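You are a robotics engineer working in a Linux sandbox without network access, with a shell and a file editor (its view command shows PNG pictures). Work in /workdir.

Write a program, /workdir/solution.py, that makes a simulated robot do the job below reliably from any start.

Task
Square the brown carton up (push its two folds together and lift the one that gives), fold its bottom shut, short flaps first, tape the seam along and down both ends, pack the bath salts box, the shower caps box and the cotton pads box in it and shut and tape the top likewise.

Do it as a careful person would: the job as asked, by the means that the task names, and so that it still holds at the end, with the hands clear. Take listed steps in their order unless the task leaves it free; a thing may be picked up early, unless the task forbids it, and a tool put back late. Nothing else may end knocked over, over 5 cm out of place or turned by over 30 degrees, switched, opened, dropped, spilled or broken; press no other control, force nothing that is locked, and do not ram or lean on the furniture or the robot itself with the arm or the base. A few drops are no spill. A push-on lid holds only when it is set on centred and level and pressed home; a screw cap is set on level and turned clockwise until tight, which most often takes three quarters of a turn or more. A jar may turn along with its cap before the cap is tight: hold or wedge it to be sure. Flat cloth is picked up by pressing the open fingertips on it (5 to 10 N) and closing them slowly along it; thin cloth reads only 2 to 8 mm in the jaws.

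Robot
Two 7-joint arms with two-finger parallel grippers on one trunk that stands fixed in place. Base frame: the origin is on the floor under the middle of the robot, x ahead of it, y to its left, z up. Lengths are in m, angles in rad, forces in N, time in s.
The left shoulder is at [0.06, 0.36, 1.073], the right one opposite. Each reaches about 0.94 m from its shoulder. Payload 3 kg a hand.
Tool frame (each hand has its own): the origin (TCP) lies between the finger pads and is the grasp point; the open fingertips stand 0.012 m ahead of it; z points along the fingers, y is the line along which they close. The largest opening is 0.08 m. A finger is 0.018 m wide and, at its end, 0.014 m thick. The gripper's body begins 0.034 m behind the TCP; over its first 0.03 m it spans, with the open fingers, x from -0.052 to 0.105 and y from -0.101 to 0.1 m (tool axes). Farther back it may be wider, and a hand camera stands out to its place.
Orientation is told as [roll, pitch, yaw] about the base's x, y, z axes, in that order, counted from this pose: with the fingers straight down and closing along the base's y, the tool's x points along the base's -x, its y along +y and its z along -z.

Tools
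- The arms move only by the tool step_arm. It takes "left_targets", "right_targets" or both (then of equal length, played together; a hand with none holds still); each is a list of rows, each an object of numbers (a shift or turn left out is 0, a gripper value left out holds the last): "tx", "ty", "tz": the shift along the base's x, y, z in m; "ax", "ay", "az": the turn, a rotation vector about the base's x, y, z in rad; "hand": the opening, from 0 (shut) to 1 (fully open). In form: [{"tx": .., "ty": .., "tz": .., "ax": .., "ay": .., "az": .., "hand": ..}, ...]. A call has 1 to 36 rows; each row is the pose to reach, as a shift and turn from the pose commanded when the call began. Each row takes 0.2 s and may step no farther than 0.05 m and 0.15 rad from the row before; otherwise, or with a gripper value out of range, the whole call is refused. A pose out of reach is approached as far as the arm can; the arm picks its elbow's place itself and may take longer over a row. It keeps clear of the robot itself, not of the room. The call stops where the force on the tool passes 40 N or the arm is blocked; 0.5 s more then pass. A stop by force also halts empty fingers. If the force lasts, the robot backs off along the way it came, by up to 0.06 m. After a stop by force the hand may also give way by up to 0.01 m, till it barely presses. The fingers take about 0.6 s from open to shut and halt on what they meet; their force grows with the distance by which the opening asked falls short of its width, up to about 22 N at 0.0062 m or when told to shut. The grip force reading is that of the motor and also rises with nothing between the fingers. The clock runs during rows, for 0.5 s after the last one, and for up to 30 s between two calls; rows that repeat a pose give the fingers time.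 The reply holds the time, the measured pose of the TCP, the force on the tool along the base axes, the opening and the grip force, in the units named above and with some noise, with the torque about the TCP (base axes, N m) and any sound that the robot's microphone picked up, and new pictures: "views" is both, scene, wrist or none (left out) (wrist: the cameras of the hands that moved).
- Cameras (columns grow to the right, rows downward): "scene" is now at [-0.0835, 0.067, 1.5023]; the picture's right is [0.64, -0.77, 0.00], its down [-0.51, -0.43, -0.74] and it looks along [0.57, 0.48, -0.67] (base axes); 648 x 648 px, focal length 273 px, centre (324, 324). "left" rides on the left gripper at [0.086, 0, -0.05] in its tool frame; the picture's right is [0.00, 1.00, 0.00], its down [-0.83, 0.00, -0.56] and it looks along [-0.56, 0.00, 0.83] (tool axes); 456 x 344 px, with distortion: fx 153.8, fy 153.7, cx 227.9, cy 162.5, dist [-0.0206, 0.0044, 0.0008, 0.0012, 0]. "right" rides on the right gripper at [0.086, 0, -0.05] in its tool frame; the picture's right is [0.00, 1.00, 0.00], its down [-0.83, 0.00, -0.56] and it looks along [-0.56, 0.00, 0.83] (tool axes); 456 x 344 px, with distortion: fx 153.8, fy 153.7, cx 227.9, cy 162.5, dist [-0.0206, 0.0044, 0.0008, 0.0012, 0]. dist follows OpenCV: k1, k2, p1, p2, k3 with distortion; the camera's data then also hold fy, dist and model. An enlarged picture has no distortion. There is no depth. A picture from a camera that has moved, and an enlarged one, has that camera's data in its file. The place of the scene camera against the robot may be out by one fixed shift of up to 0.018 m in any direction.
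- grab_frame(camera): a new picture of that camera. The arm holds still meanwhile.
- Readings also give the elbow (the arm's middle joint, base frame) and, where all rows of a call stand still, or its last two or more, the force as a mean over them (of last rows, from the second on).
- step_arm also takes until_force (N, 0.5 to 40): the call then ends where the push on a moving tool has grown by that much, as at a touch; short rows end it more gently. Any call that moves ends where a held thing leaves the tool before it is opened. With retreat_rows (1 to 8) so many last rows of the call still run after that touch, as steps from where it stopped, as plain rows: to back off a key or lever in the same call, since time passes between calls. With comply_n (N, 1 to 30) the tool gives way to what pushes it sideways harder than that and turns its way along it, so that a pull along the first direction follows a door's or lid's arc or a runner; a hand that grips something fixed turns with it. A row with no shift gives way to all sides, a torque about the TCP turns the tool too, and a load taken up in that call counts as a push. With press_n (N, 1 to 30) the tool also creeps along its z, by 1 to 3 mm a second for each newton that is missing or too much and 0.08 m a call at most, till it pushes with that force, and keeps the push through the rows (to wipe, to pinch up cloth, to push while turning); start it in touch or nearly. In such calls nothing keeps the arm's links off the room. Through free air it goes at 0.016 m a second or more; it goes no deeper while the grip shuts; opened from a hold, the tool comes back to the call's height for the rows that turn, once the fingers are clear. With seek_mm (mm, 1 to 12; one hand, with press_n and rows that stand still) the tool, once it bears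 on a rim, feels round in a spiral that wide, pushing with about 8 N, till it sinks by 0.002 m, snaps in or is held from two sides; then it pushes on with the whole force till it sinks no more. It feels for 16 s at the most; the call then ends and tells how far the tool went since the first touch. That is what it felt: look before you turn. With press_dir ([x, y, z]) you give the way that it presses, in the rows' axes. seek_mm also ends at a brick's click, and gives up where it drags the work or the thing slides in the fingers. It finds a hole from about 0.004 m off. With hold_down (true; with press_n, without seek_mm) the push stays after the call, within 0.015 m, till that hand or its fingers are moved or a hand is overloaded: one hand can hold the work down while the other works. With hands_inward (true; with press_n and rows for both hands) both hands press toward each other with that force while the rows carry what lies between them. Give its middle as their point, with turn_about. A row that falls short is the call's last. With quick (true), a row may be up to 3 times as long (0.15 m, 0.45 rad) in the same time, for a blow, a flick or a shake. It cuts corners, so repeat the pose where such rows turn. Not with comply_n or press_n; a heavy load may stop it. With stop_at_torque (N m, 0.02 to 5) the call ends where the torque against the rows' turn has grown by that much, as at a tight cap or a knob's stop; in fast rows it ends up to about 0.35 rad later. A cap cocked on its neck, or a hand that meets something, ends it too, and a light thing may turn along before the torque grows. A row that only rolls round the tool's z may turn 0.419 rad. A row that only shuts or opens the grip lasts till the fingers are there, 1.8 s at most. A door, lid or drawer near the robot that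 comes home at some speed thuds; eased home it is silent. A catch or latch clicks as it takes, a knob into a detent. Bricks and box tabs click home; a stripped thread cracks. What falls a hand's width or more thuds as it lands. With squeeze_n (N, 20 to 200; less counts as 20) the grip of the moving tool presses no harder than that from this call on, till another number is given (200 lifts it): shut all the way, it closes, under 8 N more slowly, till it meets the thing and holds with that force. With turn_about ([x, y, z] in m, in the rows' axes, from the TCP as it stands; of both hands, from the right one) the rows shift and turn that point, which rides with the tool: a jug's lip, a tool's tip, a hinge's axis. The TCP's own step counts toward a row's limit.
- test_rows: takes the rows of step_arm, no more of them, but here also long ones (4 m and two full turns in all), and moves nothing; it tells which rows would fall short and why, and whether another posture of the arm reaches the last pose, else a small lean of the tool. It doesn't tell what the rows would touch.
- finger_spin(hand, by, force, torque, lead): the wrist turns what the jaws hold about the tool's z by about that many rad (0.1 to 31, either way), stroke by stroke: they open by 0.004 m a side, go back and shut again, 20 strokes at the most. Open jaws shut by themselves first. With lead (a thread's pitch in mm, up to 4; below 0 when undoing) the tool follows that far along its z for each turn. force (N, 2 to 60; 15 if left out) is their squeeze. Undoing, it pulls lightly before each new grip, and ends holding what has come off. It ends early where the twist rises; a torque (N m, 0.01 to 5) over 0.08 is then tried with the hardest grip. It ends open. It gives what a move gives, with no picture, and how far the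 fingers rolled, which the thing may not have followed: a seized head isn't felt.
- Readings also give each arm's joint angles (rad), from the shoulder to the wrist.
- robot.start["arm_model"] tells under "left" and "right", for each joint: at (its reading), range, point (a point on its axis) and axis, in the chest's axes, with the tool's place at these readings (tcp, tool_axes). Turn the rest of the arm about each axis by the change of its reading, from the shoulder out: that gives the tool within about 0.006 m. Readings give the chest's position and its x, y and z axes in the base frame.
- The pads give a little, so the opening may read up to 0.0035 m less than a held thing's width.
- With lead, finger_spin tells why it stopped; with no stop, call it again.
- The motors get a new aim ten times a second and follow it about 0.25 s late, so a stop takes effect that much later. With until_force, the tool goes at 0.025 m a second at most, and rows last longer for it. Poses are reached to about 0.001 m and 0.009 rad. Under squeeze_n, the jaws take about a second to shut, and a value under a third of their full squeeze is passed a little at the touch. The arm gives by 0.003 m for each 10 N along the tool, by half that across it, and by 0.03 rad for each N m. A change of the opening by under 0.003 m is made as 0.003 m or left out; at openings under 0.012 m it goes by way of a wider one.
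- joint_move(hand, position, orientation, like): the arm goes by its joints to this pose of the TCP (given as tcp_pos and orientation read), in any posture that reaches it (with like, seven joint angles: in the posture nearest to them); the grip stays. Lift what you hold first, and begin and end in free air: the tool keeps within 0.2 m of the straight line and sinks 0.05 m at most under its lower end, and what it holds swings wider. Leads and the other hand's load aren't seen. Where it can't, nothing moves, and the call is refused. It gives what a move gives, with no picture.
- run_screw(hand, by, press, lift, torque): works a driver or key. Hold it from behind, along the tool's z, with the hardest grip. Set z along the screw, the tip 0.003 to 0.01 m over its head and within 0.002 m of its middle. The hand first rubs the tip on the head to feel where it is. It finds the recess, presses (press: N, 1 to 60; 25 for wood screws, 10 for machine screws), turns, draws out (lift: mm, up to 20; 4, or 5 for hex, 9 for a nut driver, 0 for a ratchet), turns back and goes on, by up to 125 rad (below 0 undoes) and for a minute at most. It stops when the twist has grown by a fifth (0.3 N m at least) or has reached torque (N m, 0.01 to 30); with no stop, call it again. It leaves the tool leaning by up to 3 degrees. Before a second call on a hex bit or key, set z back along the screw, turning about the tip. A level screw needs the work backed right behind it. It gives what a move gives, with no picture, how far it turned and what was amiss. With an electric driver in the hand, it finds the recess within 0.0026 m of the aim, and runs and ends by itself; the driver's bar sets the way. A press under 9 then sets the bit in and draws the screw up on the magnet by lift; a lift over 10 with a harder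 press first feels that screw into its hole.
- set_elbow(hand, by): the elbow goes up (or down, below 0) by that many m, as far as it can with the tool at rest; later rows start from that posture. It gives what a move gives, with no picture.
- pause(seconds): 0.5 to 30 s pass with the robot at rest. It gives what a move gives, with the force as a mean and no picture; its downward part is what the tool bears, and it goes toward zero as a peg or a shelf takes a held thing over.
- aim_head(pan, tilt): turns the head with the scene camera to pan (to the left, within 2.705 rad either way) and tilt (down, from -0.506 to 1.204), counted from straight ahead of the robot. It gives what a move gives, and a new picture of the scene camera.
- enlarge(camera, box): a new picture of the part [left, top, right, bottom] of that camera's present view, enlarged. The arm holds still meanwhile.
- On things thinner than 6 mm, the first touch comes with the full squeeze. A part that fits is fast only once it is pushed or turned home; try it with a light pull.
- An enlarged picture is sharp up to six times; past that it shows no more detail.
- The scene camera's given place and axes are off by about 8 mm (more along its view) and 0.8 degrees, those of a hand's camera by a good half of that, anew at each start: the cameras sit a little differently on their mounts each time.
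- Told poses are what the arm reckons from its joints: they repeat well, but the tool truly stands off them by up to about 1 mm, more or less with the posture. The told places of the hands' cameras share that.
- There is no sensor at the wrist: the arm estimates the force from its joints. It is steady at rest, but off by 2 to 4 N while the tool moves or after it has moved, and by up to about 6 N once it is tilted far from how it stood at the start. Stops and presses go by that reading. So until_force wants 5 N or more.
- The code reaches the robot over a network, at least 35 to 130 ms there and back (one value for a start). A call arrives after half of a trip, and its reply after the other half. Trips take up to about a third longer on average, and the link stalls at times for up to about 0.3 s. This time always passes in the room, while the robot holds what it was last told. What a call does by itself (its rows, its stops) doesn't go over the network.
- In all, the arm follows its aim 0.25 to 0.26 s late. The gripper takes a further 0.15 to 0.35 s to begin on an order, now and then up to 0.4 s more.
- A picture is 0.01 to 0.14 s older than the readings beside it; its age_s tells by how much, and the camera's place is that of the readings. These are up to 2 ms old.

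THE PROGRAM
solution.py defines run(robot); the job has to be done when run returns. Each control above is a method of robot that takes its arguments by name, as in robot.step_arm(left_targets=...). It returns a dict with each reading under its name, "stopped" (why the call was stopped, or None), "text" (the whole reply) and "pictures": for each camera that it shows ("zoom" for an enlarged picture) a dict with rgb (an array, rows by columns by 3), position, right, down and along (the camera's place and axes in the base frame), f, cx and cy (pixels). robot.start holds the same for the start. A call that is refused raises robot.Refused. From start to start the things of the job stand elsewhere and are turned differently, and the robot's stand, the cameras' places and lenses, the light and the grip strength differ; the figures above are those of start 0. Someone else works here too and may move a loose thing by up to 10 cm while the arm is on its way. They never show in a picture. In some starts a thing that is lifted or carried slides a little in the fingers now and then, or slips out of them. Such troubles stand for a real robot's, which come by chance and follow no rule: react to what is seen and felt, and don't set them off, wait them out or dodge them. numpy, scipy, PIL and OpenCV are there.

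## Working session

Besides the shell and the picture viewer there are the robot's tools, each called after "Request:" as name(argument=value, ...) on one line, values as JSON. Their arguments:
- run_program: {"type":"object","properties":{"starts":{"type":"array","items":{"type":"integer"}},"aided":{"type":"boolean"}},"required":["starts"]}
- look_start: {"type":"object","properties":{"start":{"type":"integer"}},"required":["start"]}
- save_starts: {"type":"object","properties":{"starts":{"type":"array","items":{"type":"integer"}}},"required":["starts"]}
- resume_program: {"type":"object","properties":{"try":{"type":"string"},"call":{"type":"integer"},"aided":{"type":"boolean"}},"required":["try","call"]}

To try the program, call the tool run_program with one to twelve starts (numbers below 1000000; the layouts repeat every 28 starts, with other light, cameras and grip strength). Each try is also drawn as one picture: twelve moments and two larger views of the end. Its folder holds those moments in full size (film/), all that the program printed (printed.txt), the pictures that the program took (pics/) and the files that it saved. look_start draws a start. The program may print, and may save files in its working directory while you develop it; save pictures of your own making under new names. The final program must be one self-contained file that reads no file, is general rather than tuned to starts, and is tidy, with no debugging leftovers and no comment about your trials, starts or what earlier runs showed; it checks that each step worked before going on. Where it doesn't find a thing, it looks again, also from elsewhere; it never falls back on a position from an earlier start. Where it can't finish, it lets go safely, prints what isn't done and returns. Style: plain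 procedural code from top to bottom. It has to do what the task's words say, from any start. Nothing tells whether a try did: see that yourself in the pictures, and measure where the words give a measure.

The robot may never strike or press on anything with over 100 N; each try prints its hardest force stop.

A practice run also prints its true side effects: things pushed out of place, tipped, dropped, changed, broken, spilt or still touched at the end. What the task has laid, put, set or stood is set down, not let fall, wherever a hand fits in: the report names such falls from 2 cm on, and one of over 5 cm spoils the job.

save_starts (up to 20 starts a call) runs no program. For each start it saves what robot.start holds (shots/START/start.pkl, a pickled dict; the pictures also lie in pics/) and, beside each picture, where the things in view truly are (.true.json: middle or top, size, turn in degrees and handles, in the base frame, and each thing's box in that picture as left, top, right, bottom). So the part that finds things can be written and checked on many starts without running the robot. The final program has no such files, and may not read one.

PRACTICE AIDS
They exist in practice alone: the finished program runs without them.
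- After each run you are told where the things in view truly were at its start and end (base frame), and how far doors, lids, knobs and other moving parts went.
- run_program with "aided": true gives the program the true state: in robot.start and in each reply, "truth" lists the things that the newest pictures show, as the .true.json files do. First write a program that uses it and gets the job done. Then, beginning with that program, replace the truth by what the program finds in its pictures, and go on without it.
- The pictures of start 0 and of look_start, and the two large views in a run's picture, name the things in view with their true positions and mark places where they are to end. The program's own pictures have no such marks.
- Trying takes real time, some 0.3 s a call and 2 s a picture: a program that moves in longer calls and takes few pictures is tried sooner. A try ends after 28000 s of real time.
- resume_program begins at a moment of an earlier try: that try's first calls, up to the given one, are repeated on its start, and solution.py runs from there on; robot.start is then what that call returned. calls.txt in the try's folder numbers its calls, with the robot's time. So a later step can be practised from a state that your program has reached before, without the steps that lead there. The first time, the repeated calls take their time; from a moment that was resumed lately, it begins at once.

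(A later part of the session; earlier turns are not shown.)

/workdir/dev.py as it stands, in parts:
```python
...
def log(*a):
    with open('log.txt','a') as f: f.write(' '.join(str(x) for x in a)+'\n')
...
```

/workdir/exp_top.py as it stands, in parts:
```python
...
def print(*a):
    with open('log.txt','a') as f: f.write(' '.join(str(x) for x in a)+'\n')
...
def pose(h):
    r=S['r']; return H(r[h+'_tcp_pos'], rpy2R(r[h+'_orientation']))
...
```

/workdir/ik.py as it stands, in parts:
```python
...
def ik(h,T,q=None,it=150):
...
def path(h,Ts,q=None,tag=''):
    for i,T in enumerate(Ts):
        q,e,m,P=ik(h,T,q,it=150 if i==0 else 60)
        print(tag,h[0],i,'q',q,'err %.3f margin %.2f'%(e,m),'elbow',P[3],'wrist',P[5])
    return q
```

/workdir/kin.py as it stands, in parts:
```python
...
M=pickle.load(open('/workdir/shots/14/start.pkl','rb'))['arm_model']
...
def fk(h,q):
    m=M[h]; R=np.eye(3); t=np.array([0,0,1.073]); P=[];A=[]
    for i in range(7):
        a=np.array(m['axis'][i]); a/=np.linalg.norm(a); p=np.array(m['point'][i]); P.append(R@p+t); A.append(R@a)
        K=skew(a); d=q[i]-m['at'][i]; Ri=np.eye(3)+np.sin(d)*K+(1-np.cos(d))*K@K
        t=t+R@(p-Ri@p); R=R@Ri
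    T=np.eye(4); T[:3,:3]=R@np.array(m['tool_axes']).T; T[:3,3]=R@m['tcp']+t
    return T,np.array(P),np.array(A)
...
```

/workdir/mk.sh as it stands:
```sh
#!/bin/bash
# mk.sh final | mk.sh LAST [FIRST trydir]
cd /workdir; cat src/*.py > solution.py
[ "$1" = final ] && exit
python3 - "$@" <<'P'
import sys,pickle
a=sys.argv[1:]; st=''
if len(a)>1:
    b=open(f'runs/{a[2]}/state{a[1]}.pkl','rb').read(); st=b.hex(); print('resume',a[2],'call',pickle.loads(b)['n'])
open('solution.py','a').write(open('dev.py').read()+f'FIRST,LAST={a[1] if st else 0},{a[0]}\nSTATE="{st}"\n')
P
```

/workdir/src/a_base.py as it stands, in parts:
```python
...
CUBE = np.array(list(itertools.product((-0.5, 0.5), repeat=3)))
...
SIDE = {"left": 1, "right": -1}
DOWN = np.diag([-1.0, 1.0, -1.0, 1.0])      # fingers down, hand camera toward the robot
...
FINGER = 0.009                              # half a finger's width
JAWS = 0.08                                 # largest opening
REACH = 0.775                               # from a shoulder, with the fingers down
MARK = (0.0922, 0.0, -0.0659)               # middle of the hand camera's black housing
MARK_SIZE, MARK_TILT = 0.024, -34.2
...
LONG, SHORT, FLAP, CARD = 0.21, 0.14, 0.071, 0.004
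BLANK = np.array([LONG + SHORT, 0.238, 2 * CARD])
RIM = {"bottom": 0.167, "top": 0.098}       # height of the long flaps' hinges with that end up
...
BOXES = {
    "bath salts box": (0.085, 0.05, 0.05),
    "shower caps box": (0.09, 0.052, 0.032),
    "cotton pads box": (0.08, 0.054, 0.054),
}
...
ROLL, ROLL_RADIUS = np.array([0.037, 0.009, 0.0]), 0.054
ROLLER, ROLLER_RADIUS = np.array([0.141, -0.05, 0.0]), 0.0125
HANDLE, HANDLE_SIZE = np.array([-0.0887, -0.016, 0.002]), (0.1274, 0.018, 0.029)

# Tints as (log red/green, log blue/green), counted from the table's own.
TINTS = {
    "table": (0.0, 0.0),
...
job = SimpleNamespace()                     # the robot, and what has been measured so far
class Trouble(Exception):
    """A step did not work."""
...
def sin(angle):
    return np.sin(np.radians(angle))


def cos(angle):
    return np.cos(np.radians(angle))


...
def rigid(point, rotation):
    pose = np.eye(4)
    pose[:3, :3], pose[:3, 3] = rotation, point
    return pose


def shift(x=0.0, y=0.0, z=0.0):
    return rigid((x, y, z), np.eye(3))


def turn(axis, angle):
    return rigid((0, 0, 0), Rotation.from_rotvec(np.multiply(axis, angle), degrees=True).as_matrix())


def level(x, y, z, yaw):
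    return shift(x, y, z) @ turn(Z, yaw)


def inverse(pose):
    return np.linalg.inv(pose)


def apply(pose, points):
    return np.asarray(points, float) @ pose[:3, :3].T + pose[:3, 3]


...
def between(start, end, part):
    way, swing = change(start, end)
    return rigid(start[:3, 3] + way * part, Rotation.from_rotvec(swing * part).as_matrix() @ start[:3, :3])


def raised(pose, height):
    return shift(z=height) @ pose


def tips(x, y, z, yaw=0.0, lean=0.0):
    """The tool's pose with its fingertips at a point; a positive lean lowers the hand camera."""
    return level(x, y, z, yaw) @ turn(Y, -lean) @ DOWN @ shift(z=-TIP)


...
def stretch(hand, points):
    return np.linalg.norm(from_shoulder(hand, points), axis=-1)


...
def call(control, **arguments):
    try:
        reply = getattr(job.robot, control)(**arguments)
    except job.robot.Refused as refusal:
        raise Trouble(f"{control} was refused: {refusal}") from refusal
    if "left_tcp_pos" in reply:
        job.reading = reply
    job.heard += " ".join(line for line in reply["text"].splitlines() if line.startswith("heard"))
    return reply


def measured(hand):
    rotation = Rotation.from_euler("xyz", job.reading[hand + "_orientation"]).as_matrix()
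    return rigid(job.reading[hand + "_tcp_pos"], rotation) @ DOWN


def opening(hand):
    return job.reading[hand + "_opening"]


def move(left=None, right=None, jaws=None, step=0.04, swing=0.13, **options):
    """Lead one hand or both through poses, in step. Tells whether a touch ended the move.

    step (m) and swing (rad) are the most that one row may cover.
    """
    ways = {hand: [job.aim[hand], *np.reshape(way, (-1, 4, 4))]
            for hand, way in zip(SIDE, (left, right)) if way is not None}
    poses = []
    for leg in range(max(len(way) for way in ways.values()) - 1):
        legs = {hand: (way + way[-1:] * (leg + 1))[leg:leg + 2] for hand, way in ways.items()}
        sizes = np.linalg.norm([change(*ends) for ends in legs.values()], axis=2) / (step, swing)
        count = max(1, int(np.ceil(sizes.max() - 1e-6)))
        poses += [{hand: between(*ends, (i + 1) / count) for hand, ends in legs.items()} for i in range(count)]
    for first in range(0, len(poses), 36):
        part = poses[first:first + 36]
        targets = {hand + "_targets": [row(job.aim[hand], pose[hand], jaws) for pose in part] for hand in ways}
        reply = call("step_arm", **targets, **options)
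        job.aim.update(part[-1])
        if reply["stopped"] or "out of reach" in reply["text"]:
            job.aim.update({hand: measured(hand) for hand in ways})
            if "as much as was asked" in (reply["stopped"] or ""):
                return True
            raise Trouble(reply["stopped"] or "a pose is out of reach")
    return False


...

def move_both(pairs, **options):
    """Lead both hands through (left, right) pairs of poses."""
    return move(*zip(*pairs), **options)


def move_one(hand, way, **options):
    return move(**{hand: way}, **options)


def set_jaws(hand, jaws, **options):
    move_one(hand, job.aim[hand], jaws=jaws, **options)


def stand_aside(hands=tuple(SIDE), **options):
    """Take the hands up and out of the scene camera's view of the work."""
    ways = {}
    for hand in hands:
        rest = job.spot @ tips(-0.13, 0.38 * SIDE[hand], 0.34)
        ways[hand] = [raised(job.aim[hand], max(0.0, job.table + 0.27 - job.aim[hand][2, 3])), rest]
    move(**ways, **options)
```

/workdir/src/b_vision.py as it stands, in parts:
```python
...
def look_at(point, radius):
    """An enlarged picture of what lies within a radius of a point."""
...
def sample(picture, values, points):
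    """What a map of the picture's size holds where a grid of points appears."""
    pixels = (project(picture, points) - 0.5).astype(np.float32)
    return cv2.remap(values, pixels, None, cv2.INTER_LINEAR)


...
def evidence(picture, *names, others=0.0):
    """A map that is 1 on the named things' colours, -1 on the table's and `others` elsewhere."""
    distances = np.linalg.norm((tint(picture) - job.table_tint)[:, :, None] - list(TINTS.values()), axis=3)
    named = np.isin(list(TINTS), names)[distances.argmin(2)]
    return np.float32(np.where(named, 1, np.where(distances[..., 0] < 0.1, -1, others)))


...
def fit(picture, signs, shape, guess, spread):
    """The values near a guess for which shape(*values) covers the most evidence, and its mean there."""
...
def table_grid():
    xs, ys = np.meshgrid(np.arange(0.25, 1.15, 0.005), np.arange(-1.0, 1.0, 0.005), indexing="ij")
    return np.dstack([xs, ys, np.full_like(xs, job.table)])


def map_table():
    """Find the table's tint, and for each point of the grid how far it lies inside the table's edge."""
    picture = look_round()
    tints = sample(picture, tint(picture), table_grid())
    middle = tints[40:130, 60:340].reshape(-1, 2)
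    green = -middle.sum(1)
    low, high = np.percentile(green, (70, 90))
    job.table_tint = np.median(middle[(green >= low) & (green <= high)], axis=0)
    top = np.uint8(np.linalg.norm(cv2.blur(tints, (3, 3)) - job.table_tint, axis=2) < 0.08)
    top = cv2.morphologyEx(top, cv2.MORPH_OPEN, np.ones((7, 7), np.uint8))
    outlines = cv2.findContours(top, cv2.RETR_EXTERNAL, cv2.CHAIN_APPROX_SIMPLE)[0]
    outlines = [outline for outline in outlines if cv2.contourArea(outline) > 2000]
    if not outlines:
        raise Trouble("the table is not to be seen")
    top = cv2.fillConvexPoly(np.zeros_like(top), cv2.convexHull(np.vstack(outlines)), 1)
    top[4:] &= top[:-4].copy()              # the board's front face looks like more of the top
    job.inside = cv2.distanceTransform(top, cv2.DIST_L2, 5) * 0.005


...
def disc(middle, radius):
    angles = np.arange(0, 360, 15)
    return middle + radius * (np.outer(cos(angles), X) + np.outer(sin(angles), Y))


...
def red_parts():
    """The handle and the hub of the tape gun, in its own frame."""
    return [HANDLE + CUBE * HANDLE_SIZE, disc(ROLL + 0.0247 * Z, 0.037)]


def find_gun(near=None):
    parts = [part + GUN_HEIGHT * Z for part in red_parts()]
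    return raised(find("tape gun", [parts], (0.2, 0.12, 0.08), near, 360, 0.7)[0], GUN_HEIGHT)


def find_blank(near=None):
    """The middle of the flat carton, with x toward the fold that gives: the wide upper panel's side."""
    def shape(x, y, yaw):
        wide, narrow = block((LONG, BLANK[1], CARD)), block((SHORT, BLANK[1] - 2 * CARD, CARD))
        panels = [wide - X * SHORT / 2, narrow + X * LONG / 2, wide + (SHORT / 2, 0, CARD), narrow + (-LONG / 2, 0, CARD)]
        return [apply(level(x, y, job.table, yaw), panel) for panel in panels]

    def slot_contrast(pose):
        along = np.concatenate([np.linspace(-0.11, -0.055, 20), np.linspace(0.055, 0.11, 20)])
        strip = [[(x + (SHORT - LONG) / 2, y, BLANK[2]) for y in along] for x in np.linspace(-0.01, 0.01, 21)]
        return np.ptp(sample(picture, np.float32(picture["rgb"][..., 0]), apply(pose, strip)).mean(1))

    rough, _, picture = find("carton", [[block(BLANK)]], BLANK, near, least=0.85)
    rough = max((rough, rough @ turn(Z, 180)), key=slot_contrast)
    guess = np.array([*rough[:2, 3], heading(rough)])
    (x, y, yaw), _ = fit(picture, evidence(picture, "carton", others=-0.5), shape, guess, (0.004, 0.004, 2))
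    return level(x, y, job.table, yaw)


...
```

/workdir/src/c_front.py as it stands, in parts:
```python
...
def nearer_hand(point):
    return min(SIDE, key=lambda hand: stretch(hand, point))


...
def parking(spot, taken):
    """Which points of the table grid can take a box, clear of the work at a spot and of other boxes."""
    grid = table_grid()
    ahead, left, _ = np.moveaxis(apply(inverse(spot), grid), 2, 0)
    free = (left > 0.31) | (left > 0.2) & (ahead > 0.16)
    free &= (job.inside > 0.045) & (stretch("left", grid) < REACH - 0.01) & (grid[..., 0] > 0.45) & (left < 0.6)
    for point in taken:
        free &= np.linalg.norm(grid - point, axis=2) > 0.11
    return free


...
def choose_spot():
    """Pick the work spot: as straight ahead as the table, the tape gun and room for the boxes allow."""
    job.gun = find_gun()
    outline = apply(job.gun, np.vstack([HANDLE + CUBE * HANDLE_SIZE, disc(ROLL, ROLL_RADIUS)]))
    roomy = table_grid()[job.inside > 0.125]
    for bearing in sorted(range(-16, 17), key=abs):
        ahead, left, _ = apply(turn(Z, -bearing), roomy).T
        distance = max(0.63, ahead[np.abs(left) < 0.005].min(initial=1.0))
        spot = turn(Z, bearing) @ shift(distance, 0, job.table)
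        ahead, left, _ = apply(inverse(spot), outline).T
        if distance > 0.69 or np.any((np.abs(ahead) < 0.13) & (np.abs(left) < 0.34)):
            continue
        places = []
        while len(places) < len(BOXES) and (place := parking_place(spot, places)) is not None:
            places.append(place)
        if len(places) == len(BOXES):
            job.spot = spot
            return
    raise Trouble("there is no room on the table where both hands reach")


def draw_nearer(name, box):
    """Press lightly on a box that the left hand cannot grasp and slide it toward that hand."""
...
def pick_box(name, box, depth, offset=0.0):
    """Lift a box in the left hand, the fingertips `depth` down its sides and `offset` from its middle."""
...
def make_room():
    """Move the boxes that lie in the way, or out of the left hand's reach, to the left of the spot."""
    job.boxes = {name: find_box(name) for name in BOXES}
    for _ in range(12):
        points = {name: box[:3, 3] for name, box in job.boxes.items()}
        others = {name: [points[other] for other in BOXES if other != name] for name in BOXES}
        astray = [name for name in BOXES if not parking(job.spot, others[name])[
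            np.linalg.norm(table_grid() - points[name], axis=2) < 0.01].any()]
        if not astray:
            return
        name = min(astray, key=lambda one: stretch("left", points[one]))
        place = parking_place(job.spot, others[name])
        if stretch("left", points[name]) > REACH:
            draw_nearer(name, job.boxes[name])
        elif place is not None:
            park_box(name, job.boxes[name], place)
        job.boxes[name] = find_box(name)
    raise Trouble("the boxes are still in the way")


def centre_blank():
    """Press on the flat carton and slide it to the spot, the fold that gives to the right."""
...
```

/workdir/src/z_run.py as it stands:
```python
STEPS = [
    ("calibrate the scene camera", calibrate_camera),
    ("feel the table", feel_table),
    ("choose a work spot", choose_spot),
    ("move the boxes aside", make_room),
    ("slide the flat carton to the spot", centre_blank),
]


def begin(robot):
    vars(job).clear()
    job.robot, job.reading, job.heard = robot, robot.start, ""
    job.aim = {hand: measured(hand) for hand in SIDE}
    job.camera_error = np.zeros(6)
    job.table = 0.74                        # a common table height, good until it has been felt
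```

View /workdir/pics/m.png

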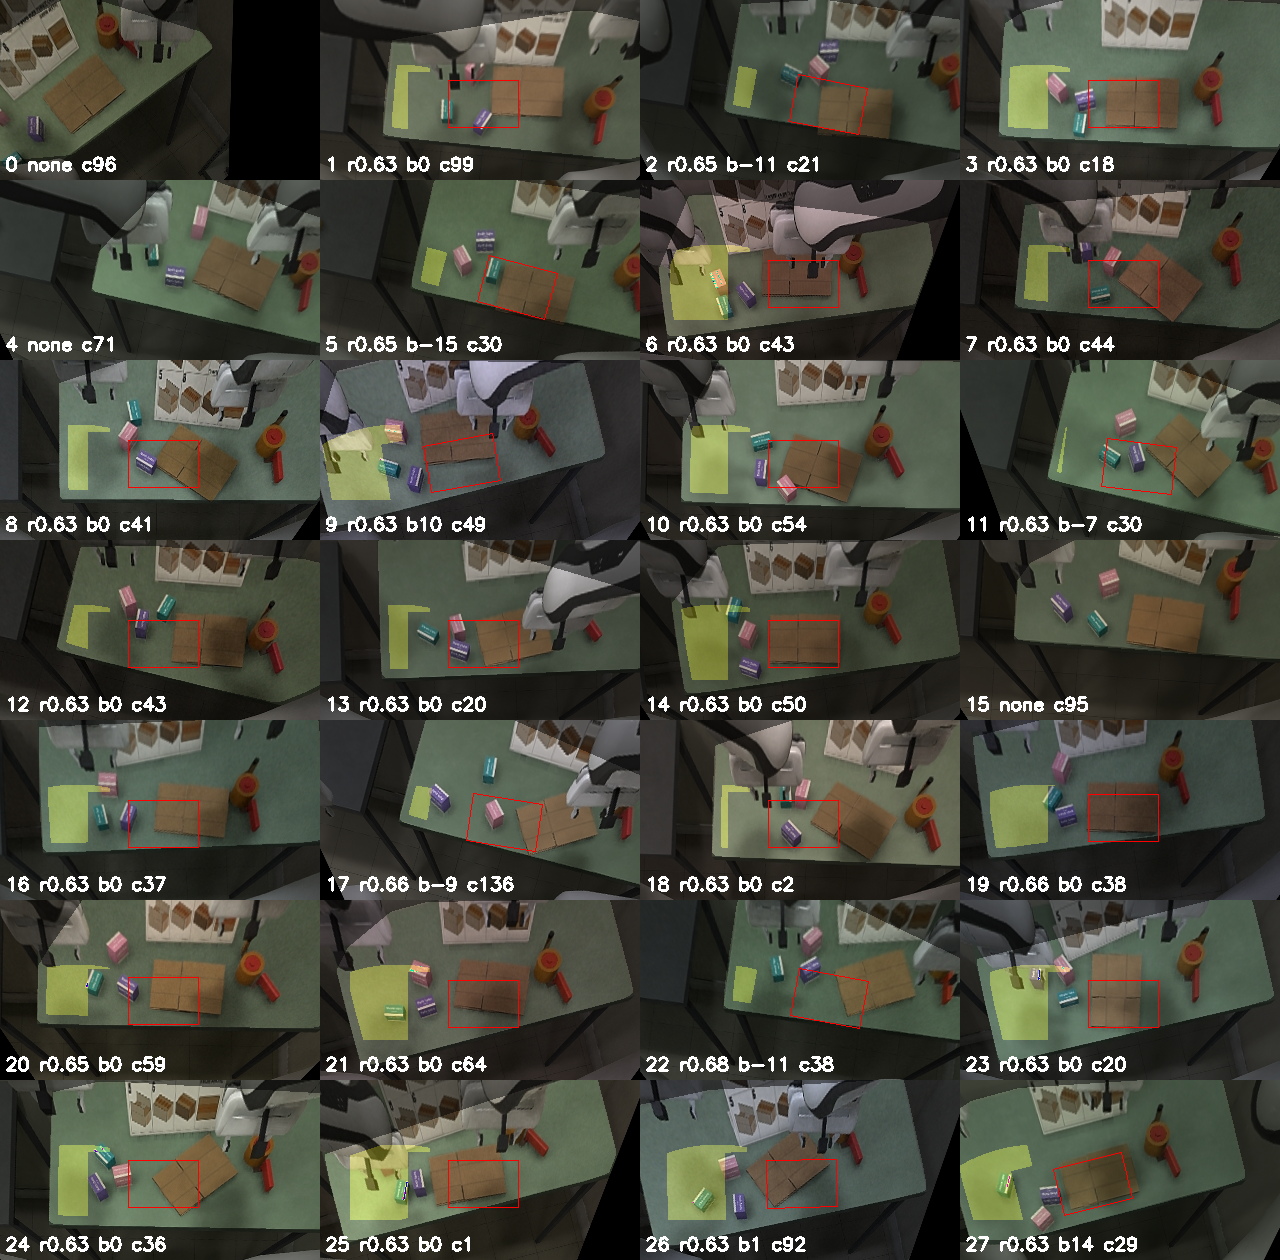

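```bash
cd /workdir && python3 - <<'E'
s=open('src/b_vision.py').read()
s=s.replace('''    job.inside = cv2''','''    paper = np.uint8(sample(picture, evidence(picture, "white"), table_grid()) > 0.5)
    for outline in cv2.findContours(paper * top, cv2.RETR_EXTERNAL, cv2.CHAIN_APPROX_SIMPLE)[0]:
        if cv2.contourArea(outline) > 500:  # the leaflet
            cv2.drawContours(top, [cv2.convexHull(outline)], 0, 0, 11)
            cv2.fillConvexPoly(top, cv2.convexHull(outline), 0)
    job.inside = cv2''')
s=s.replace('''def find_blank(''','''def find_held_gun():
    """How the tape gun sits in the right hand: it can slide and pivot between the pads."""
    def sitting(along, deeper, pivot):
        return shift(along, 0, deeper) @ turn(Y, pivot) @ inverse(GUN_GRASP)

    def shape(*slide):
        roll = np.vstack([disc(ROLL + side * TAPE / 2 * Z, ROLL_RADIUS) for side in (1, -1)])
        return [apply(measured("right") @ sitting(*slide), part) for part in (roll, red_parts()[0])]

    picture = look_at(measured("right")[:3, 3], 0.17)
    slide, quality = fit(picture, evidence(picture, "tape gun", "tape"), shape, np.zeros(3), (0.006, 0.006, 4))
    if quality < 0.6:
        raise Trouble("the tape gun does not sit in the hand")
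    job.held = sitting(*slide)


def find_blank(''')
open('src/b_vision.py','w').write(s)
s=open('src/a_base.py').read()
s=s.replace('''
# Tints as''','''GUN_GRASP = np.array([[-1, 0, 0, -0.026], [0, 1, 0, -0.016], [0, 0, -1, -0.004], [0, 0, 0, 1]])
TAPE = 0.048

# Tints as''')
open('src/a_base.py','w').write(s)
s=open('src/c_front.py').read()
s=s.replace('''(left > 0.31) | (left > 0.2) & (ahead > 0.16)''','''(left > 0.29) | (left > 0.2) & (ahead > 0.16)''')
s=s.replace('''(job.inside > 0.045) & (stretch("left", grid) < REACH - 0.01)''','''(job.inside > 0.04) & (stretch("left", grid) < REACH)''')
s=s.replace('job.inside > 0.125','job.inside > 0.1')
s=s.replace('''if stretch("left", points[name]) > REACH:''','''if stretch("left", points[name]) > REACH + 0.01:''')
open('src/c_front.py','w').write(s)
s=open('src/z_run.py').read()
s=s.replace('''centre_blank),
''','''centre_blank),
    ("square the carton up", square_up),
    ("stand it bottom up", stand_up),
    ("fold the bottom's short flaps", fold_short_flaps, "bottom"),
    ("fold the bottom's long flaps", fold_long_flaps, "bottom"),
    ("tape the bottom", tape, "bottom"),
    ("turn the carton over", turn_over),
    ("pack the three boxes", pack),
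    ("fold the top's short flaps", fold_short_flaps, "top"),
    ("fold the top's long flaps", fold_long_flaps, "top"),
    ("tape the top", tape, "top"),
''')
open('src/z_run.py','w').write(s)
E
cat > src/d_carton.py <<'E'
# ---------------------------------------------------------------- setting the carton up

def at_fixed_fold(push, lean=0):
    """The left hand, its fingertips on the table against the fold that stays down."""
    height = 0.0025 + 2 * FINGER * sin(lean)
    return job.carton @ tips(push - LONG / 2, 0, height, 180, -lean) @ shift(-FINGER)


def at_rising_fold(angle, push, press=0.0, lean=0, depth=0.0):
    """The right hand at the fold that gives, which lies `depth` behind its fingertips."""
    x, z = LONG / 2 + SHORT * cos(angle) - push, 0.003 + SHORT * sin(angle) - press
    return job.carton @ tips(x, 0, z, 180, lean) @ shift(FINGER, 0, depth)


def over_square(angle):
    """The right hand with the risen fold in its palm."""
    push, press = np.interp(angle, (95, 110), (0.003, 0)), np.interp(angle, (95, 110, 130), (0.01, 0.005, 0.002))
    return at_rising_fold(angle, push, press, np.interp(angle, (60, 95, 150), (20, -10, -60)), 0.049)


def open_blank():
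    """Push the two folds together and lift the one that gives until the carton stands open."""
    beside = [at_fixed_fold(-0.012), at_rising_fold(0, -0.012)]
    move_both([[raised(pose, height) for pose in beside] for height in (0.15, 0.02)], jaws=0.4)
    if move_both([beside], step=0.005, until_force=8):
        return False
    move(at_fixed_fold(0), at_rising_fold(0, 0), step=0.006)
    move(at_fixed_fold(0.013), at_rising_fold(0, 0.013, -0.0025), step=0.003)
    if min(np.linalg.norm(job.reading[hand + "_force"][:2]) for hand in SIDE) < 10:
        return False
    # Angle of the wall; push and downward press; lean and depth of the right hand; lean of the left.
    for angle, push, press, lean, depth, left_lean in (
            (6, 0.013, 0, 0, 0.005, 0), (12, 0.011, 0, 0, 0.005, 0), (20, 0.007, 0, 5, 0.005, 0),
            (30, 0.003, 0, 25, 0.008, 5), (35, 0.002, 0, 35, 0.027, 10), (40, 0.002, 0, 35, 0.048, 15),
            (60, 0.003, 0, 20, 0.049, 35), (78, 0.003, 0.008, 8, 0.049, 50)):
        move(at_fixed_fold(push, left_lean), at_rising_fold(angle, push, press, lean, depth), step=0.008)
    move(at_fixed_fold(-0.03, 50), over_square(95), step=0.008)
    move([raised(at_fixed_fold(-0.08, 50), 0.06), raised(at_fixed_fold(-0.24, 20), 0.2)])
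    return True


def square_up():
    """Open the carton and fold it well past square, so that it springs back to square."""
    for _ in range(3):
        if open_blank():
            break
        stand_aside()
        centre_blank()
    else:
        raise Trouble("the carton's folds cannot be taken")
    move(right=[over_square(angle) for angle in range(99, 125, 5)])
    call("pause", seconds=4)
    move(right=[raised(over_square(angle), lift) for angle, lift in ((115, 0.005), (100, 0.02), (80, 0.03), (60, 0.08))],
         step=0.015)
    stand_aside()
    job.carton, (job.opened,) = find_tube(job.carton, 85)
    if abs(job.opened - 90) > 15:
        raise Trouble("the carton does not stay square")


def clamp(middle, half, roll, droop=0):
    """Both hands pointing at each other, their fingertips `half` to either side of a pose."""
    return [middle @ shift(y=side * half) @ turn(Y, roll) @ tips(0, 0, 0, 90 * side, droop - 90) for side in (1, -1)]


def stand_up():
    """Take the carton between both hands and tip it onto its open top flaps."""
    above_middle, half = 0.034, LONG / 2 - 0.003
    height = SHORT / 2 + CARD + above_middle
    start = job.carton @ level(height * cos(job.opened), 0, height, 90)
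    end = job.spot @ shift(above_middle, 0, BLANK[1] / 2)
    move_both([clamp(raised(start, 0.12), 0.2, -90), clamp(raised(start, 0.06), 0.135, -90)], jaws=0.45)
    move_both([clamp(start, 0.125, -90)], step=0.02)
    move_both([clamp(start, half, -90)], step=0.006)
    way = []
    for angle in range(0, 91, 15):
        middle = between(start, end, angle / 90)
        middle[2, 3] = job.table + 0.015 + height * cos(angle) + BLANK[1] / 2 * sin(angle)
        way.append(clamp(middle, half, angle - 90))
    move_both(way, step=0.02, swing=0.1)
    move_both([clamp(end, half, 0)], step=0.005, until_force=8)
    move_both([clamp(end, 0.125, 0), clamp(raised(end, 0.04), 0.2, 0)], step=0.02)
    stand_aside()
    job.carton = find_carton(crosswise(), "bottom")[0]


# ---------------------------------------------------------------- folding flaps

def turning_hand():
    return nearer_hand(job.spot[:3, 3])


def crosswise():
    """The carton's pose with one end toward each hand."""
    return job.spot @ turn(Z, -90 * SIDE[turning_hand()])


def swivel(end, goal):
    """Take an upright long flap and slide the carton round by it."""
    hand = turning_hand()
    grasp = tips(0, SIDE[hand] * (SHORT + CARD) / 2, RIM[end] + 0.043)
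    move_one(hand, [raised(job.carton @ grasp, height) for height in (0.1, 0.04)], jaws=0.6)
    if move_one(hand, job.carton @ grasp, step=0.005, until_force=8):
        raise Trouble("the long flap does not stand upright")
    set_jaws(hand, 0, squeeze_n=200)
    move_one(hand, [between(job.carton, goal, part) @ grasp for part in np.linspace(0, 1, 7)], swing=0.1)
    set_jaws(hand, 0.5)
    move_one(hand, raised(goal @ grasp, 0.08))
    stand_aside([hand])


def fold_short_flaps(end):
    """Fold both short flaps in at once, past flat, and hold them until their creases have set."""
    if end == "top":
        swivel(end, crosswise())
        job.carton = find_carton(crosswise(), end)[0]
    side = SIDE[turning_hand()]
    hinges = job.carton @ level(0, 0, RIM[end] - CARD, 90 * side)
    deepest = (-0.036, -0.036) if end == "bottom" else (-0.016, -0.006)[::side]     # the boxes leave less room

    def hands(out, left, right):
        return hinges @ tips(0, out, left), hinges @ tips(0, -out, right)

    move_both([hands(0.22, 0.1, 0.1), hands(0.18, 0.05, 0.05)], jaws=1)
    way = [hands(out, z, z) for out, z in ((0.15, 0.05), (0.125, 0.045), (0.122, 0.02), (0.122, 0.002))]
    move_both([*way, hands(0.122, *deepest)], step=0.01)
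    call("pause", seconds=10)
    move_both([hands(0.122, 0.1, 0.1)], step=0.02)
    stand_aside()
    job.carton, short, _ = find_carton(job.carton, end, short=70)
    if min(short) < 35:
        raise Trouble("a short flap is not folded")
    swivel(end, job.spot)
    job.carton = find_carton(job.spot, end, short=70)[0]


def at_long_flap(end, hand, angle, lean, radius=None):
    """A hand with its fingertips on the outside of its long flap, which leans inward by an angle."""
    side = SIDE[hand]
    radius = radius or np.interp(angle, (30, 80), (0.045, 0.034))
    gap = CARD / 2 + FINGER * abs(cos(angle + lean))
    out = (SHORT + CARD) / 2 - radius * sin(angle) + gap * cos(angle)
    return job.carton @ tips(0, side * out, RIM[end] + radius * cos(angle) + gap * sin(angle), -90 * side, lean)


def outward(hand, pose, out, up):
    return shift(*job.carton[:3, 1] * SIDE[hand] * out) @ raised(pose, up)


def reach_long_flaps(end, hands, angle, lean):
    ready = {hand: at_long_flap(end, hand, angle, lean) for hand in hands}
    move(**{hand: [outward(hand, pose, 0.05, 0.07), pose] for hand, pose in ready.items()}, jaws=1)


def push_long_flaps(end, hands, leans):
    move(**{hand: [at_long_flap(end, hand, angle, np.interp(angle, (0, 55), leans)) for angle in range(8, 97, 11)]
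            for hand in hands}, step=0.006)


def fold_long_flaps(end):
    """Fold the long flaps over the short ones. At the top these spring up, so a hand holds them down."""
    if end == "bottom":
        reach_long_flaps(end, SIDE, -20, 15)
        push_long_flaps(end, SIDE, (15, 30))
    else:
        over, on = (job.carton @ tips(x, 0.035, RIM[end] + z, -90) for x, z in ((0.006, 0.051), (-0.002, -0.012)))
        reach_long_flaps(end, ["right"], -25, 20)
        move([raised(over, 0.07), over], jaws=1)
        move(on, step=0.01)
        push_long_flaps(end, ["right"], (20, 45))
        move(raised(on, 0.11))
        reach_long_flaps(end, ["left"], -25, 20)
        push_long_flaps(end, ["left"], (20, 45))
    call("pause", seconds=6)
    move(**{hand: outward(hand, job.aim[hand], 0.06, 0.1) for hand in SIDE}, step=0.02)
    stand_aside()
    job.carton, _, long = find_carton(job.carton, end, short=80, long=50)
    if min(long) < 30:
        raise Trouble("a long flap is not folded")


E
cat > src/e_tape.py <<'E'
# ---------------------------------------------------------------- taping

WALL = LONG / 2 + CARD + ROLLER_RADIUS      # the roller's axis when it touches an end wall


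def pick_gun():
    """Grasp the handle with a finger against the roll, which keeps the gun from twisting in the jaws."""
    job.gun = find_gun(job.gun)
    for _ in range(4):
        grasp = job.gun @ shift(0.002) @ GUN_GRASP
        behind = job.gun @ shift(-0.008) @ GUN_GRASP
        move(right=job.gun @ shift(-0.008, -0.06, 0.14) @ GUN_GRASP, jaws=0.55)
        before, job.gun = job.gun, find_gun(job.gun)
        if np.linalg.norm(apply(job.gun, HANDLE) - apply(before, HANDLE)) > 0.004:
            continue
        move(right=[raised(behind, 0.1), raised(behind, 0.05)], step=0.025)
        if not move(right=behind, step=0.005, until_force=8):
            set_jaws("right", 0.35)
            move(right=grasp, step=0.003)
            set_jaws("right", 0, squeeze_n=200)
            if 0.018 < opening("right") < 0.026:
                move(right=raised(grasp, 0.03), step=0.005)
                job.held = inverse(GUN_GRASP)
                return
            set_jaws("right", 0.55)
        move(right=raised(job.aim["right"], 0.1), step=0.02)
    raise Trouble("the tape gun cannot be grasped")


def put_gun_back():
    down = job.gun @ inverse(job.held)
    move(right=[raised(down, 0.2), raised(down, 0.025)], step=0.02, swing=0.06)
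    move(right=down, step=0.004, until_force=10)
    set_jaws("right", 0.55)
    move(right=[job.aim["right"] @ shift(0.006), raised(down, 0.1) @ shift(0.006)], step=0.02)
    stand_aside(["right"])


def gun_pose(end, x, z, slant):
    """The right hand with the roller over the seam's line; the handle slants back from upright."""
    roller = job.carton @ shift(x, 0, RIM[end] + CARD / 2 + z)
    return roller @ turn(X, 90) @ turn(Z, slant - 90) @ shift(*-ROLLER) @ inverse(job.held)


def roll_to(end, *points, step=0.005):
    """Lead the roller through (x, z, slant) points. Tells what was heard on the way."""
    way = []
    for point in points:
        count = 1 + int(abs(point[2] - job.roller[2]) / 3)
        way += [gun_pose(end, *one) for one in np.linspace(job.roller, point, count + 1)[1:]]
        job.roller = point
    job.heard = ""
    move(right=way, step=step, swing=0.06)
    return job.heard


def tape_wall(end, side, heights, slant, pushes):
    """Press the roller on an end wall, harder until the tape is heard to pull, at two heights."""
    taken = []
    for z in heights:
        pulled = False
        while not pulled:
            pulled = "rip" in roll_to(end, (side * (WALL - pushes[0]), z, slant), step=0.003)
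            if pulled or len(pushes) == 1:
                break
            pushes = pushes[1:]
        taken.append(pulled)
    return all(taken)


def lay_strip(end):
    """Run one strip up the far wall, along the seam and down the near wall, and cut it."""
    job.roller = (WALL + 0.012, 0.08, -10)
    move(right=[raised(job.aim["right"], 0.12), outward("right", gun_pose(end, 0, 0.09, 0), 0.12, 0),
                gun_pose(end, 0.02, 0.09, 0)], step=0.02, swing=0.06)
    find_held_gun()
    move(right=gun_pose(end, *job.roller), step=0.02, swing=0.06)
    holding = job.carton @ tips(-0.07, 0, RIM[end] - 0.008)
    move([raised(holding, 0.13), raised(holding, 0.07)], jaws=1)
    move(holding, step=0.008)

    roll_to(end, (WALL + 0.008, -0.04, -10), step=0.015)
    far = tape_wall(end, 1, (-0.04, -0.012), -10, (0.008, 0.012, 0.016, 0.02))
    over, on = ROLLER_RADIUS + 0.008, ROLLER_RADIUS - 0.003
    roll_to(end, (WALL + 0.002, -0.006, -10), (WALL, over, -3), (0.102, over, 0), step=0.008)
    roll_to(end, (0.102, on, 0), (0.075, on, 0), step=0.004)
    move(raised(holding, 0.06), step=0.015)
    move(outward("left", holding, 0.2, 0.06))
    roll_to(end, (-0.04, on, 10))
    holding = shift(*0.04 * job.carton[:3, 0]) @ at_long_flap(end, "left", 90, 45, 0.025)
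    move([outward("left", holding, 0.1, 0.07), raised(holding, 0.02)], jaws=0.6)
    move(raised(holding, -0.006), step=0.005)
    roll_to(end, (-0.104, on, 10))
    roll_to(end, (-0.112, over, 15), (-WALL - 0.008, over, 50), (-WALL - 0.008, -0.014, 85), step=0.012)
    near = tape_wall(end, -1, (-0.014, -0.04), 85, (0.003, 0.005, 0.007, 0.01))

    heard = roll_to(end, (-WALL - 0.001, -0.04, 85), (-WALL - 0.001, -0.04, 33), step=0.012)
    if "snap" not in heard:
        heard += roll_to(end, (-WALL, -0.04, 25))
    heard += roll_to(end, (-WALL - 0.025, -0.03, 33), (-WALL - 0.025, 0.06, 33), step=0.015)
    move(outward("left", holding, 0.05, 0.07), step=0.02)
    stand_aside(["left"])
    move(right=outward("right", gun_pose(end, -0.05, 0.09, 20), 0.22, 0), step=0.02, swing=0.06)
    return far and near and "snap" in heard


def tape(end):
    pick_gun()
    done = lay_strip(end)
    put_gun_back()
    job.carton, _, long = find_carton(job.carton, end, short=90, long=90)
    if not done or min(long) < 80:
        raise Trouble("the tape does not hold")


E
cat > src/f_pack.py <<'E'
# ---------------------------------------------------------------- packing

def turn_over():
    """Take the carton by its long walls, roll it end over end and set it down on its bottom."""
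    half, droop = SHORT / 2 - 0.003, 12
    start, aloft, end = raised(job.carton, 0.102), raised(job.spot, 0.16), raised(job.spot, 0.066)
    move_both([clamp(raised(start, 0.12), 0.16, -180, -droop), clamp(raised(start, 0.03), 0.095, -180, -droop)], jaws=1)
    move_both([clamp(start, 0.09, -180, -droop), clamp(start, half, -180, -droop)], step=0.006)
    move_both([clamp(aloft, half, roll, droop * cos(roll)) for roll in range(-180, 1, 15)], step=0.015)
    move_both([clamp(raised(end, 0.03), half, 0, droop)], step=0.015)
    move_both([clamp(end, half, 0, droop)], step=0.004, until_force=8)
    move_both([clamp(raised(end, 0.005), 0.09, 0, droop), clamp(raised(end, 0.14), 0.14, 0, droop)], step=0.02)
    stand_aside()
    job.carton = find_carton(job.spot, "top")[0]


def spread_long_flaps():
    """Bend the top's long flaps outward, where the hand can press them down as it reaches in."""
    def hands(out, z):
        return [job.carton @ tips(0, side * out, RIM["top"] + z, -90 * side, 25) for side in (1, -1)]

    move_both([hands(0.09, 0.13), hands(0.06, 0.1)], jaws=1)
    move_both([hands(0.046, 0.075), hands(0.046, 0.055)], step=0.02)
    move_both([hands(0.072 + 0.055 * sin(angle) - 0.01 * cos(angle), 0.055 * cos(angle) + 0.006 * sin(angle))
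               for angle in range(0, 91, 10)], step=0.012)
    call("pause", seconds=1)
    move_both([hands(0.13, 0.1)], step=0.02)
    stand_aside()


def put_in(name, yaw, height):
    """Set a box into the far (yaw 0) or near (yaw -180) end, the fingertips going down to a height."""
    length, width, _ = BOXES[name]
    while not pick_box(name, job.boxes[name], 0.011, 0.01):
        draw_nearer(name, job.boxes[name])
    inside = job.carton @ turn(Z, yaw) @ tips(0.041, 0, height)
    lifted = raised(job.aim["left"], job.table + 0.22 - job.aim["left"][2, 3])
    move([lifted, job.carton @ tips(0, 0.2, 0.22, yaw / 2), raised(inside, 0.22 - height)], step=0.03)
    move(raised(inside, 0.05), step=0.015)
    move(inside, step=0.006)
    set_jaws("left", (width + 0.012) / JAWS)
    move(raised(inside, 0.15), step=0.02)
    stand_aside(["left"])


def pack():
    spread_long_flaps()
    for name, yaw, height in (("bath salts box", 0, 0.056), ("shower caps box", 0, 0.081), ("cotton pads box", -180, 0.056)):
        job.carton = find_carton(job.carton, "top", long=-45)[0]
        put_in(name, yaw, height)
    job.carton = find_carton(job.carton, "top", long=-45)[0]

    def hands(angle):
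        return [at_long_flap("top", hand, angle, max(15, 8 - angle), 0.047) for hand in SIDE]

    move_both([[outward(hand, pose, 0.06, 0.06) for hand, pose in zip(SIDE, hands(-62))], hands(-62)], jaws=1)
    move_both([hands(angle) for angle in range(-50, 15, 16)], step=0.012)
    move_both([hands(-35)], step=0.02)
    stand_aside()
    job.carton = find_carton(job.carton, "top")[0]


E
cat > dry2.py <<'E'
# kinematic + clearance dry run of the carton steps for several spots
import sys,numpy as np
sys.path.insert(0,'/workdir')
from ik import ik; from kin import fk,M
src=''.join(open(f).read() for f in sorted(__import__('glob').glob('/workdir/src/*.py'))); exec(src)
A=np.arange(0,360,30)
HAND=np.vstack([CUBE*[.036,.202,.065]+[0,0,-.0675],CUBE*[.024,.04,.037]+[-.04,0,-.0635],apply(shift(*MARK)@turn(Y,MARK_TILT),CUBE*.024),CUBE*[.018,.108,0]+[0,0,.012]]+[disc(-Z*z,r) for z,r in((.11,.044),(.14,.044),(.165,.05),(.2,.05),(.25,.05))])
class R:
    class Refused(Exception): pass
    def __init__(s): s.q={h:np.array(M[h]['at']) for h in SIDE}; s.T={h:fk(h,s.q[h])[0] for h in SIDE}; s.start=s.rep(); s.low={}; s.bad={}
    def rep(s):
        r=dict(stopped=None,text='heard: rip snap')
        for h in SIDE: r[h+'_tcp_pos']=s.T[h][:3,3]; r[h+'_orientation']=Rotation.from_matrix((s.T[h]@DOWN)[:3,:3]).as_euler('xyz'); r[h+'_force']=[20,0,0]; r[h+'_opening']=.052 if h=='left' else .022
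        return r
    def pause(s,**k): return s.rep()
    def step_arm(s,**k):
        f=sys._getframe(2)
        while f.f_code.co_name in('move','move_both','move_one','set_jaws','roll_to','stand_aside'): f=f.f_back
        for h in SIDE:
            C=s.T[h]; key='%s:%d%s'%(f.f_code.co_name[:9],f.f_lineno,h[0])
            for w in k.get(h+'_targets',[]):
                v=np.array(list(w.values())); T=rigid(C[:3,3]+v[:3],Rotation.from_rotvec(v[3:6]).as_matrix()@C[:3,:3])
                s.q[h],e,m,P=ik(h,T,s.q[h],it=13); s.T[h]=T; m=min(m,s.q[h][3]-.45)-e*10
                if m<.2 and m<s.bad.get(key,(9,))[0]: s.bad[key]=(round(m,2),s.q[h].round(1))
                p=apply(inverse(job.spot)@T,HAND); l=p[p[:,2]<.061]
                if len(l) and np.abs(l[:,1]).max()>max(.24,s.low.get(key,0)): s.low[key]=round(float(np.abs(l[:,1]).max()),3)
                if p[p[:,0]>-.2,2].min(initial=1)<.001: s.bad[key+'TABLE']=(p[:,2].min().round(3),)
        return s.rep()
find_carton=lambda near,end,short=0,long=0:(near,[short]*2,[long]*2)
find_tube=lambda near,a:(near,[a]); find_gun=lambda near:near; find_held_gun=lambda:0; find_box=lambda n,near:near
def check_packed(*a): return True
def seam_taped(*a): return True
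for a in sys.argv[1:]:
    r,b=map(float,a.split(',')); rb=R(); begin(rb); job.table=.735; job.spot=turn(Z,b)@shift(r,0,job.table); job.carton=job.spot@turn(Z,-90)
    job.gun=level(.72,-.5+b*.015,.765,10+b); job.boxes={n:job.spot@shift(-.08+.08*i,.32) for i,n in enumerate(BOXES)}
    stand_aside()
    for n,st,*ar in STEPS[5:]: st(*ar)
    print('==',a); [print('  ',k,*v) for k,v in rb.bad.items()]
print({k:v for k,v in rb.low.items() if k[:4] not in('pick','put_')})
E
(python3 dry2.py .63,0 .69,0 > /tmp/d1.txt 2>&1 &  python3 dry2.py .64,-13 .63,14 > /tmp/d2.txt 2>&1; wait); cat /tmp/d1.txt /tmp/d2.txt; ./mk.sh final; sed -i 's/^    B=\[T/    print(txt,end="; ")\n    B=[T/' /tmp/t1.py; python3 /tmp/t1.py | tail -1
```

```text
<string>:142: UserWarning: Gimbal lock detected. Setting third angle to zero since it is not possible to uniquely determine all angles.
== .63,0
   open_blan:680l 0.1 [ 0.4  0.4  0.   2.  -0.   0.8  2. ]
   put_in:990l -0.08 [ 2.9 -1.  -1.9  1.4 -1.   1.4  1. ]
   put_in:991l -0.02 [ 2.9 -1.3 -1.9  1.4 -1.2  1.3  1.1]
   put_in:992l -0.09 [ 2.9 -1.4 -1.9  1.4 -1.3  1.3  1.1]
   put_in:993l -0.09 [ 2.9 -1.4 -1.9  1.4 -1.3  1.3  1.1]
   put_in:994l -0.03 [ 2.9 -1.3 -1.9  1.4 -1.3  1.3  1.1]
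   put_in:995l 0.01 [ 2.8 -1.1 -1.7  1.4 -1.1  1.5  1. ]
   pack:1008l 0.18 [ 1.9 -1.6 -1.8  2.1 -0.4  0.7 -1.5]
   fold_long:824l 0.13 [ 2.7 -1.  -2.   1.7 -1.   1.2 -0.5]
   fold_long:825l 0.14 [ 2.7 -1.1 -1.9  1.7 -1.1  1.2 -0.5]
   fold_long:827l 0.17 [ 2.7 -1.2 -1.9  1.7 -1.2  1.2 -0.4]
== .69,0
   open_blan:680l 0.19 [ 0.4  0.6 -0.1  1.7  0.1  0.9  1.9]
   swivel:758l -0.19 [ 0.5  1.1 -0.3  0.3  0.3  1.7 -1.1]
   lay_strip:914r -0.42 [-2.7 -1.5  1.9  0.4  2.8  1.5  1.7]
   lay_strip:919r -0.52 [-2.7 -1.6  1.8  0.4  2.9  1.5  1.6]
   tape_wall:900r -9.73 [-2.9 -1.7  2.4  0.1  1.8 -0.6 -3.6]
   lay_strip:922r -5.4 [0.7 1.6 1.4 0.1 0.2 1.8 1.7]
   lay_strip:923r -18.74 [ 1.1 -1.7  2.7  0.1  1.9 -0.2  1.8]
   lay_strip:926r -13.13 [-1.3 -1.7  2.9  0.1  2.9 -0.6 -2. ]
   lay_strip:930r -10.1 [-2.9 -1.7  2.9  0.1  2.6 -0.6 -3.6]
   lay_strip:931r -11.02 [-2.9 -1.7  2.9  0.1  2.3 -0.6 -3.6]
   lay_strip:934r -10.55 [-2.9 -1.7  2.9  0.1  2.2 -0.6 -3.6]
   lay_strip:937r -10.97 [-2.9 -1.7  2.9  0.1  2.5 -0.6 -3.6]
   lay_strip:940r -10.9 [-2.9 -1.7  2.9  0.1  2.5 -0.6 -3.6]
   put_gun_b:869r -10.61 [-2.9 -1.7  2.9  0.1  2.7 -0.6 -3.6]
   put_gun_b:870r -4.21 [-2.9 -1.1  2.9  0.8  2.9 -0.6 -3.6]
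   put_gun_b:871r -4.19 [-2.9 -1.2  2.9  0.7  2.9 -0.6 -3.6]
   put_gun_b:872r -4.29 [-2.9 -1.   2.9  0.9  2.9 -0.6 -3.6]
   put_gun_b:873r -5.12 [-2.9 -0.7  2.9  0.7  2.9 -0.6 -3.6]
   turn_over:959r -5.63 [-2.9  0.   2.9  1.9  2.5 -0.1 -3.2]
{'open_blan:680r': 0.275, 'open_blan:681r': 0.284, 'open_blan:683r': 0.278, 'open_blan:684r': 0.269, 'open_blan:692r': 0.345, 'open_blan:693l': 0.263, 'open_blan:694l': 0.271, 'stand_up:729l': 0.378, 'stand_up:729r': 0.396, 'stand_up:730l': 0.372, 'stand_up:730r': 0.391, 'turn_over:963l': 0.251, 'turn_over:963r': 0.251, 'turn_over:964l': 0.274, 'turn_over:964r': 0.274, 'pack:1008l': 0.252, 'pack:1008r': 0.252, 'tape_wall:900r': 0.246, 'lay_strip:934r': 0.246}
<string>:142: UserWarning: Gimbal lock detected. Setting third angle to zero since it is not possible to uniquely determine all angles.
== .64,-13
   open_blan:680l 0.18 [ 0.6  0.7 -0.1  1.6  0.   0.9  1.9]
   lay_strip:931r 0.08 [ 0.4 -0.1 -0.1  3.   2.2  1.4 -1.2]
   tape_wall:900r 0.09 [ 0.4  0.  -0.1  2.9  2.2  1.5 -1.3]
   lay_strip:934r 0.13 [ 0.4 -0.  -0.1  2.9  2.1  1.4 -1. ]
   put_in:995l 0.15 [ 0.7  1.  -0.1  0.6  0.1  1.5  0.5]
== .63,14
   open_blan:680l 0.05 [-0.   0.2  0.2  2.3 -0.1  0.6  2. ]
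   lay_strip:914r -0.64 [0.3 1.4 1.  0.3 0.5 1.2 1.8]
   lay_strip:919r -0.76 [0.3 1.5 1.4 0.3 0.2 1.2 1.8]
   tape_wall:900r -0.71 [0.3 1.7 1.6 0.3 0.  1.2 1.6]
   lay_strip:922r -0.67 [0.3 1.7 1.6 0.3 0.  1.2 1.6]
   lay_strip:923r -0.19 [0.3 1.6 1.5 0.3 0.1 1.2 1.5]
{'open_blan:680r': 0.275, 'open_blan:681r': 0.284, 'open_blan:683r': 0.278, 'open_blan:684r': 0.269, 'open_blan:692r': 0.345, 'open_blan:693l': 0.263, 'open_blan:694l': 0.271, 'stand_up:729l': 0.378, 'stand_up:729r': 0.396, 'stand_up:730l': 0.372, 'stand_up:730r': 0.391, 'turn_over:963l': 0.251, 'turn_over:963r': 0.251, 'turn_over:964l': 0.274, 'turn_over:964r': 0.274, 'pack:1008l': 0.252, 'pack:1008r': 0.252, 'tape_wall:900r': 0.246, 'lay_strip:934r': 0.246}
0 r0.69 b13; 1 r0.63 b0; 2 r0.63 b-2; 3 r0.63 b0; 4 none; 5 r0.63 b-13; 6 r0.63 b0; 7 r0.63 b0; 8 r0.63 b0; 9 r0.63 b10; 10 r0.63 b0; 11 r0.63 b-4; 12 r0.63 b-8; 13 r0.63 b-13; 14 r0.63 b0; 15 none; 16 r0.63 b0; 17 r0.63 b-7; 18 r0.63 b0; 19 r0.64 b0; 20 r0.63 b0; 21 r0.63 b0; 22 none; 23 r0.63 b0; 24 r0.63 b0; 25 r0.63 b0; 26 r0.63 b1; 27 none; 
```

```bash
cd /workdir && cat > ed.py <<'E'
import glob
def sub(old,new,count=1):
    hits=[f for f in glob.glob('/workdir/src/*.py')+['/workdir/dev.py'] if old in open(f).read()]
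    assert len(hits)==1,(old,hits); s=open(hits[0]).read(); assert count==0 or s.count(old)==count,(old,s.count(old))
    open(hits[0],'w').write(s.replace(old,new))
def redef(name,new):
    import re
    for f in glob.glob('/workdir/src/*.py'):
        s=open(f).read(); m=re.search(r'^def %s\(.*?(?=^\S|\Z)'%name,s,re.S|re.M)
        if m: open(f,'w').write(s[:m.start()]+(new.strip('\n')+'\n\n\n' if new else '')+s[m.end():]); return
    raise KeyError(name)
E
python3 - <<'E'
from ed import *
sub('''    ahead, left, _ = np.moveaxis(apply(inverse(spot), grid), 2, 0)
    free = (left > 0.29) | (left > 0.2) & (ahead > 0.16)
    free &= (job.inside > 0.04) & (stretch("left", grid) < REACH) & (grid[..., 0] > 0.45) & (left < 0.6)
''','''    left = apply(inverse(spot), grid)[..., 1]
    free = (left > 0.3) & (left < 0.6) & (job.inside > 0.04) & (stretch("left", grid) < REACH) & (grid[..., 0] > 0.45)
''')
sub('(np.abs(ahead) < 0.13) & (np.abs(left) < 0.34)','(np.abs(ahead) < 0.12) & (np.abs(left) < 0.35)')
sub('above_middle, half = 0.034,','above_middle, half = 0.042,')
sub('0.135, -90)], jaws=0.45)','0.135, -90)], jaws=0.35)')
sub('''def swivel(''','''def lengthwise():
    """The carton's pose with its seam running away, turned so that the taping arm reaches both ends."""
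    def awkward(yaw):
        far, near = stretch("right", apply(job.spot @ turn(Z, yaw), [(0.16, -0.21, 0), (-0.29, -0.21, 0)]))
        return max(0, far - 0.765) + max(0, 0.29 - near), abs(yaw)

    return job.spot @ turn(Z, min(range(-25, 26), key=awkward))


def swivel(''')
sub('''    swivel(end, job.spot)
    job.carton = find_carton(job.spot, end, short=70)[0]''','''    swivel(end, lengthwise())
    job.carton = find_carton(lengthwise(), end, short=70)[0]''')
sub('raised(job.spot, 0.16), raised(job.spot, 0.066)','raised(lengthwise(), 0.16), raised(lengthwise(), 0.066)')
sub('find_carton(job.spot, "top")','find_carton(lengthwise(), "top")')
sub('(WALL + 0.012, 0.08, -10)','(WALL + 0.012, 0.08, 0)')
sub('(WALL + 0.008, -0.04, -10)','(WALL + 0.008, -0.04, 0)')
sub('(-0.04, -0.012), -10,','(-0.04, -0.012), 0,')
sub('(WALL + 0.002, -0.006, -10), (WALL, over, -3)','(WALL + 0.002, -0.006, 0), (WALL, over, 0)')
E
./mk.sh 14
```

```text
(no output)
```

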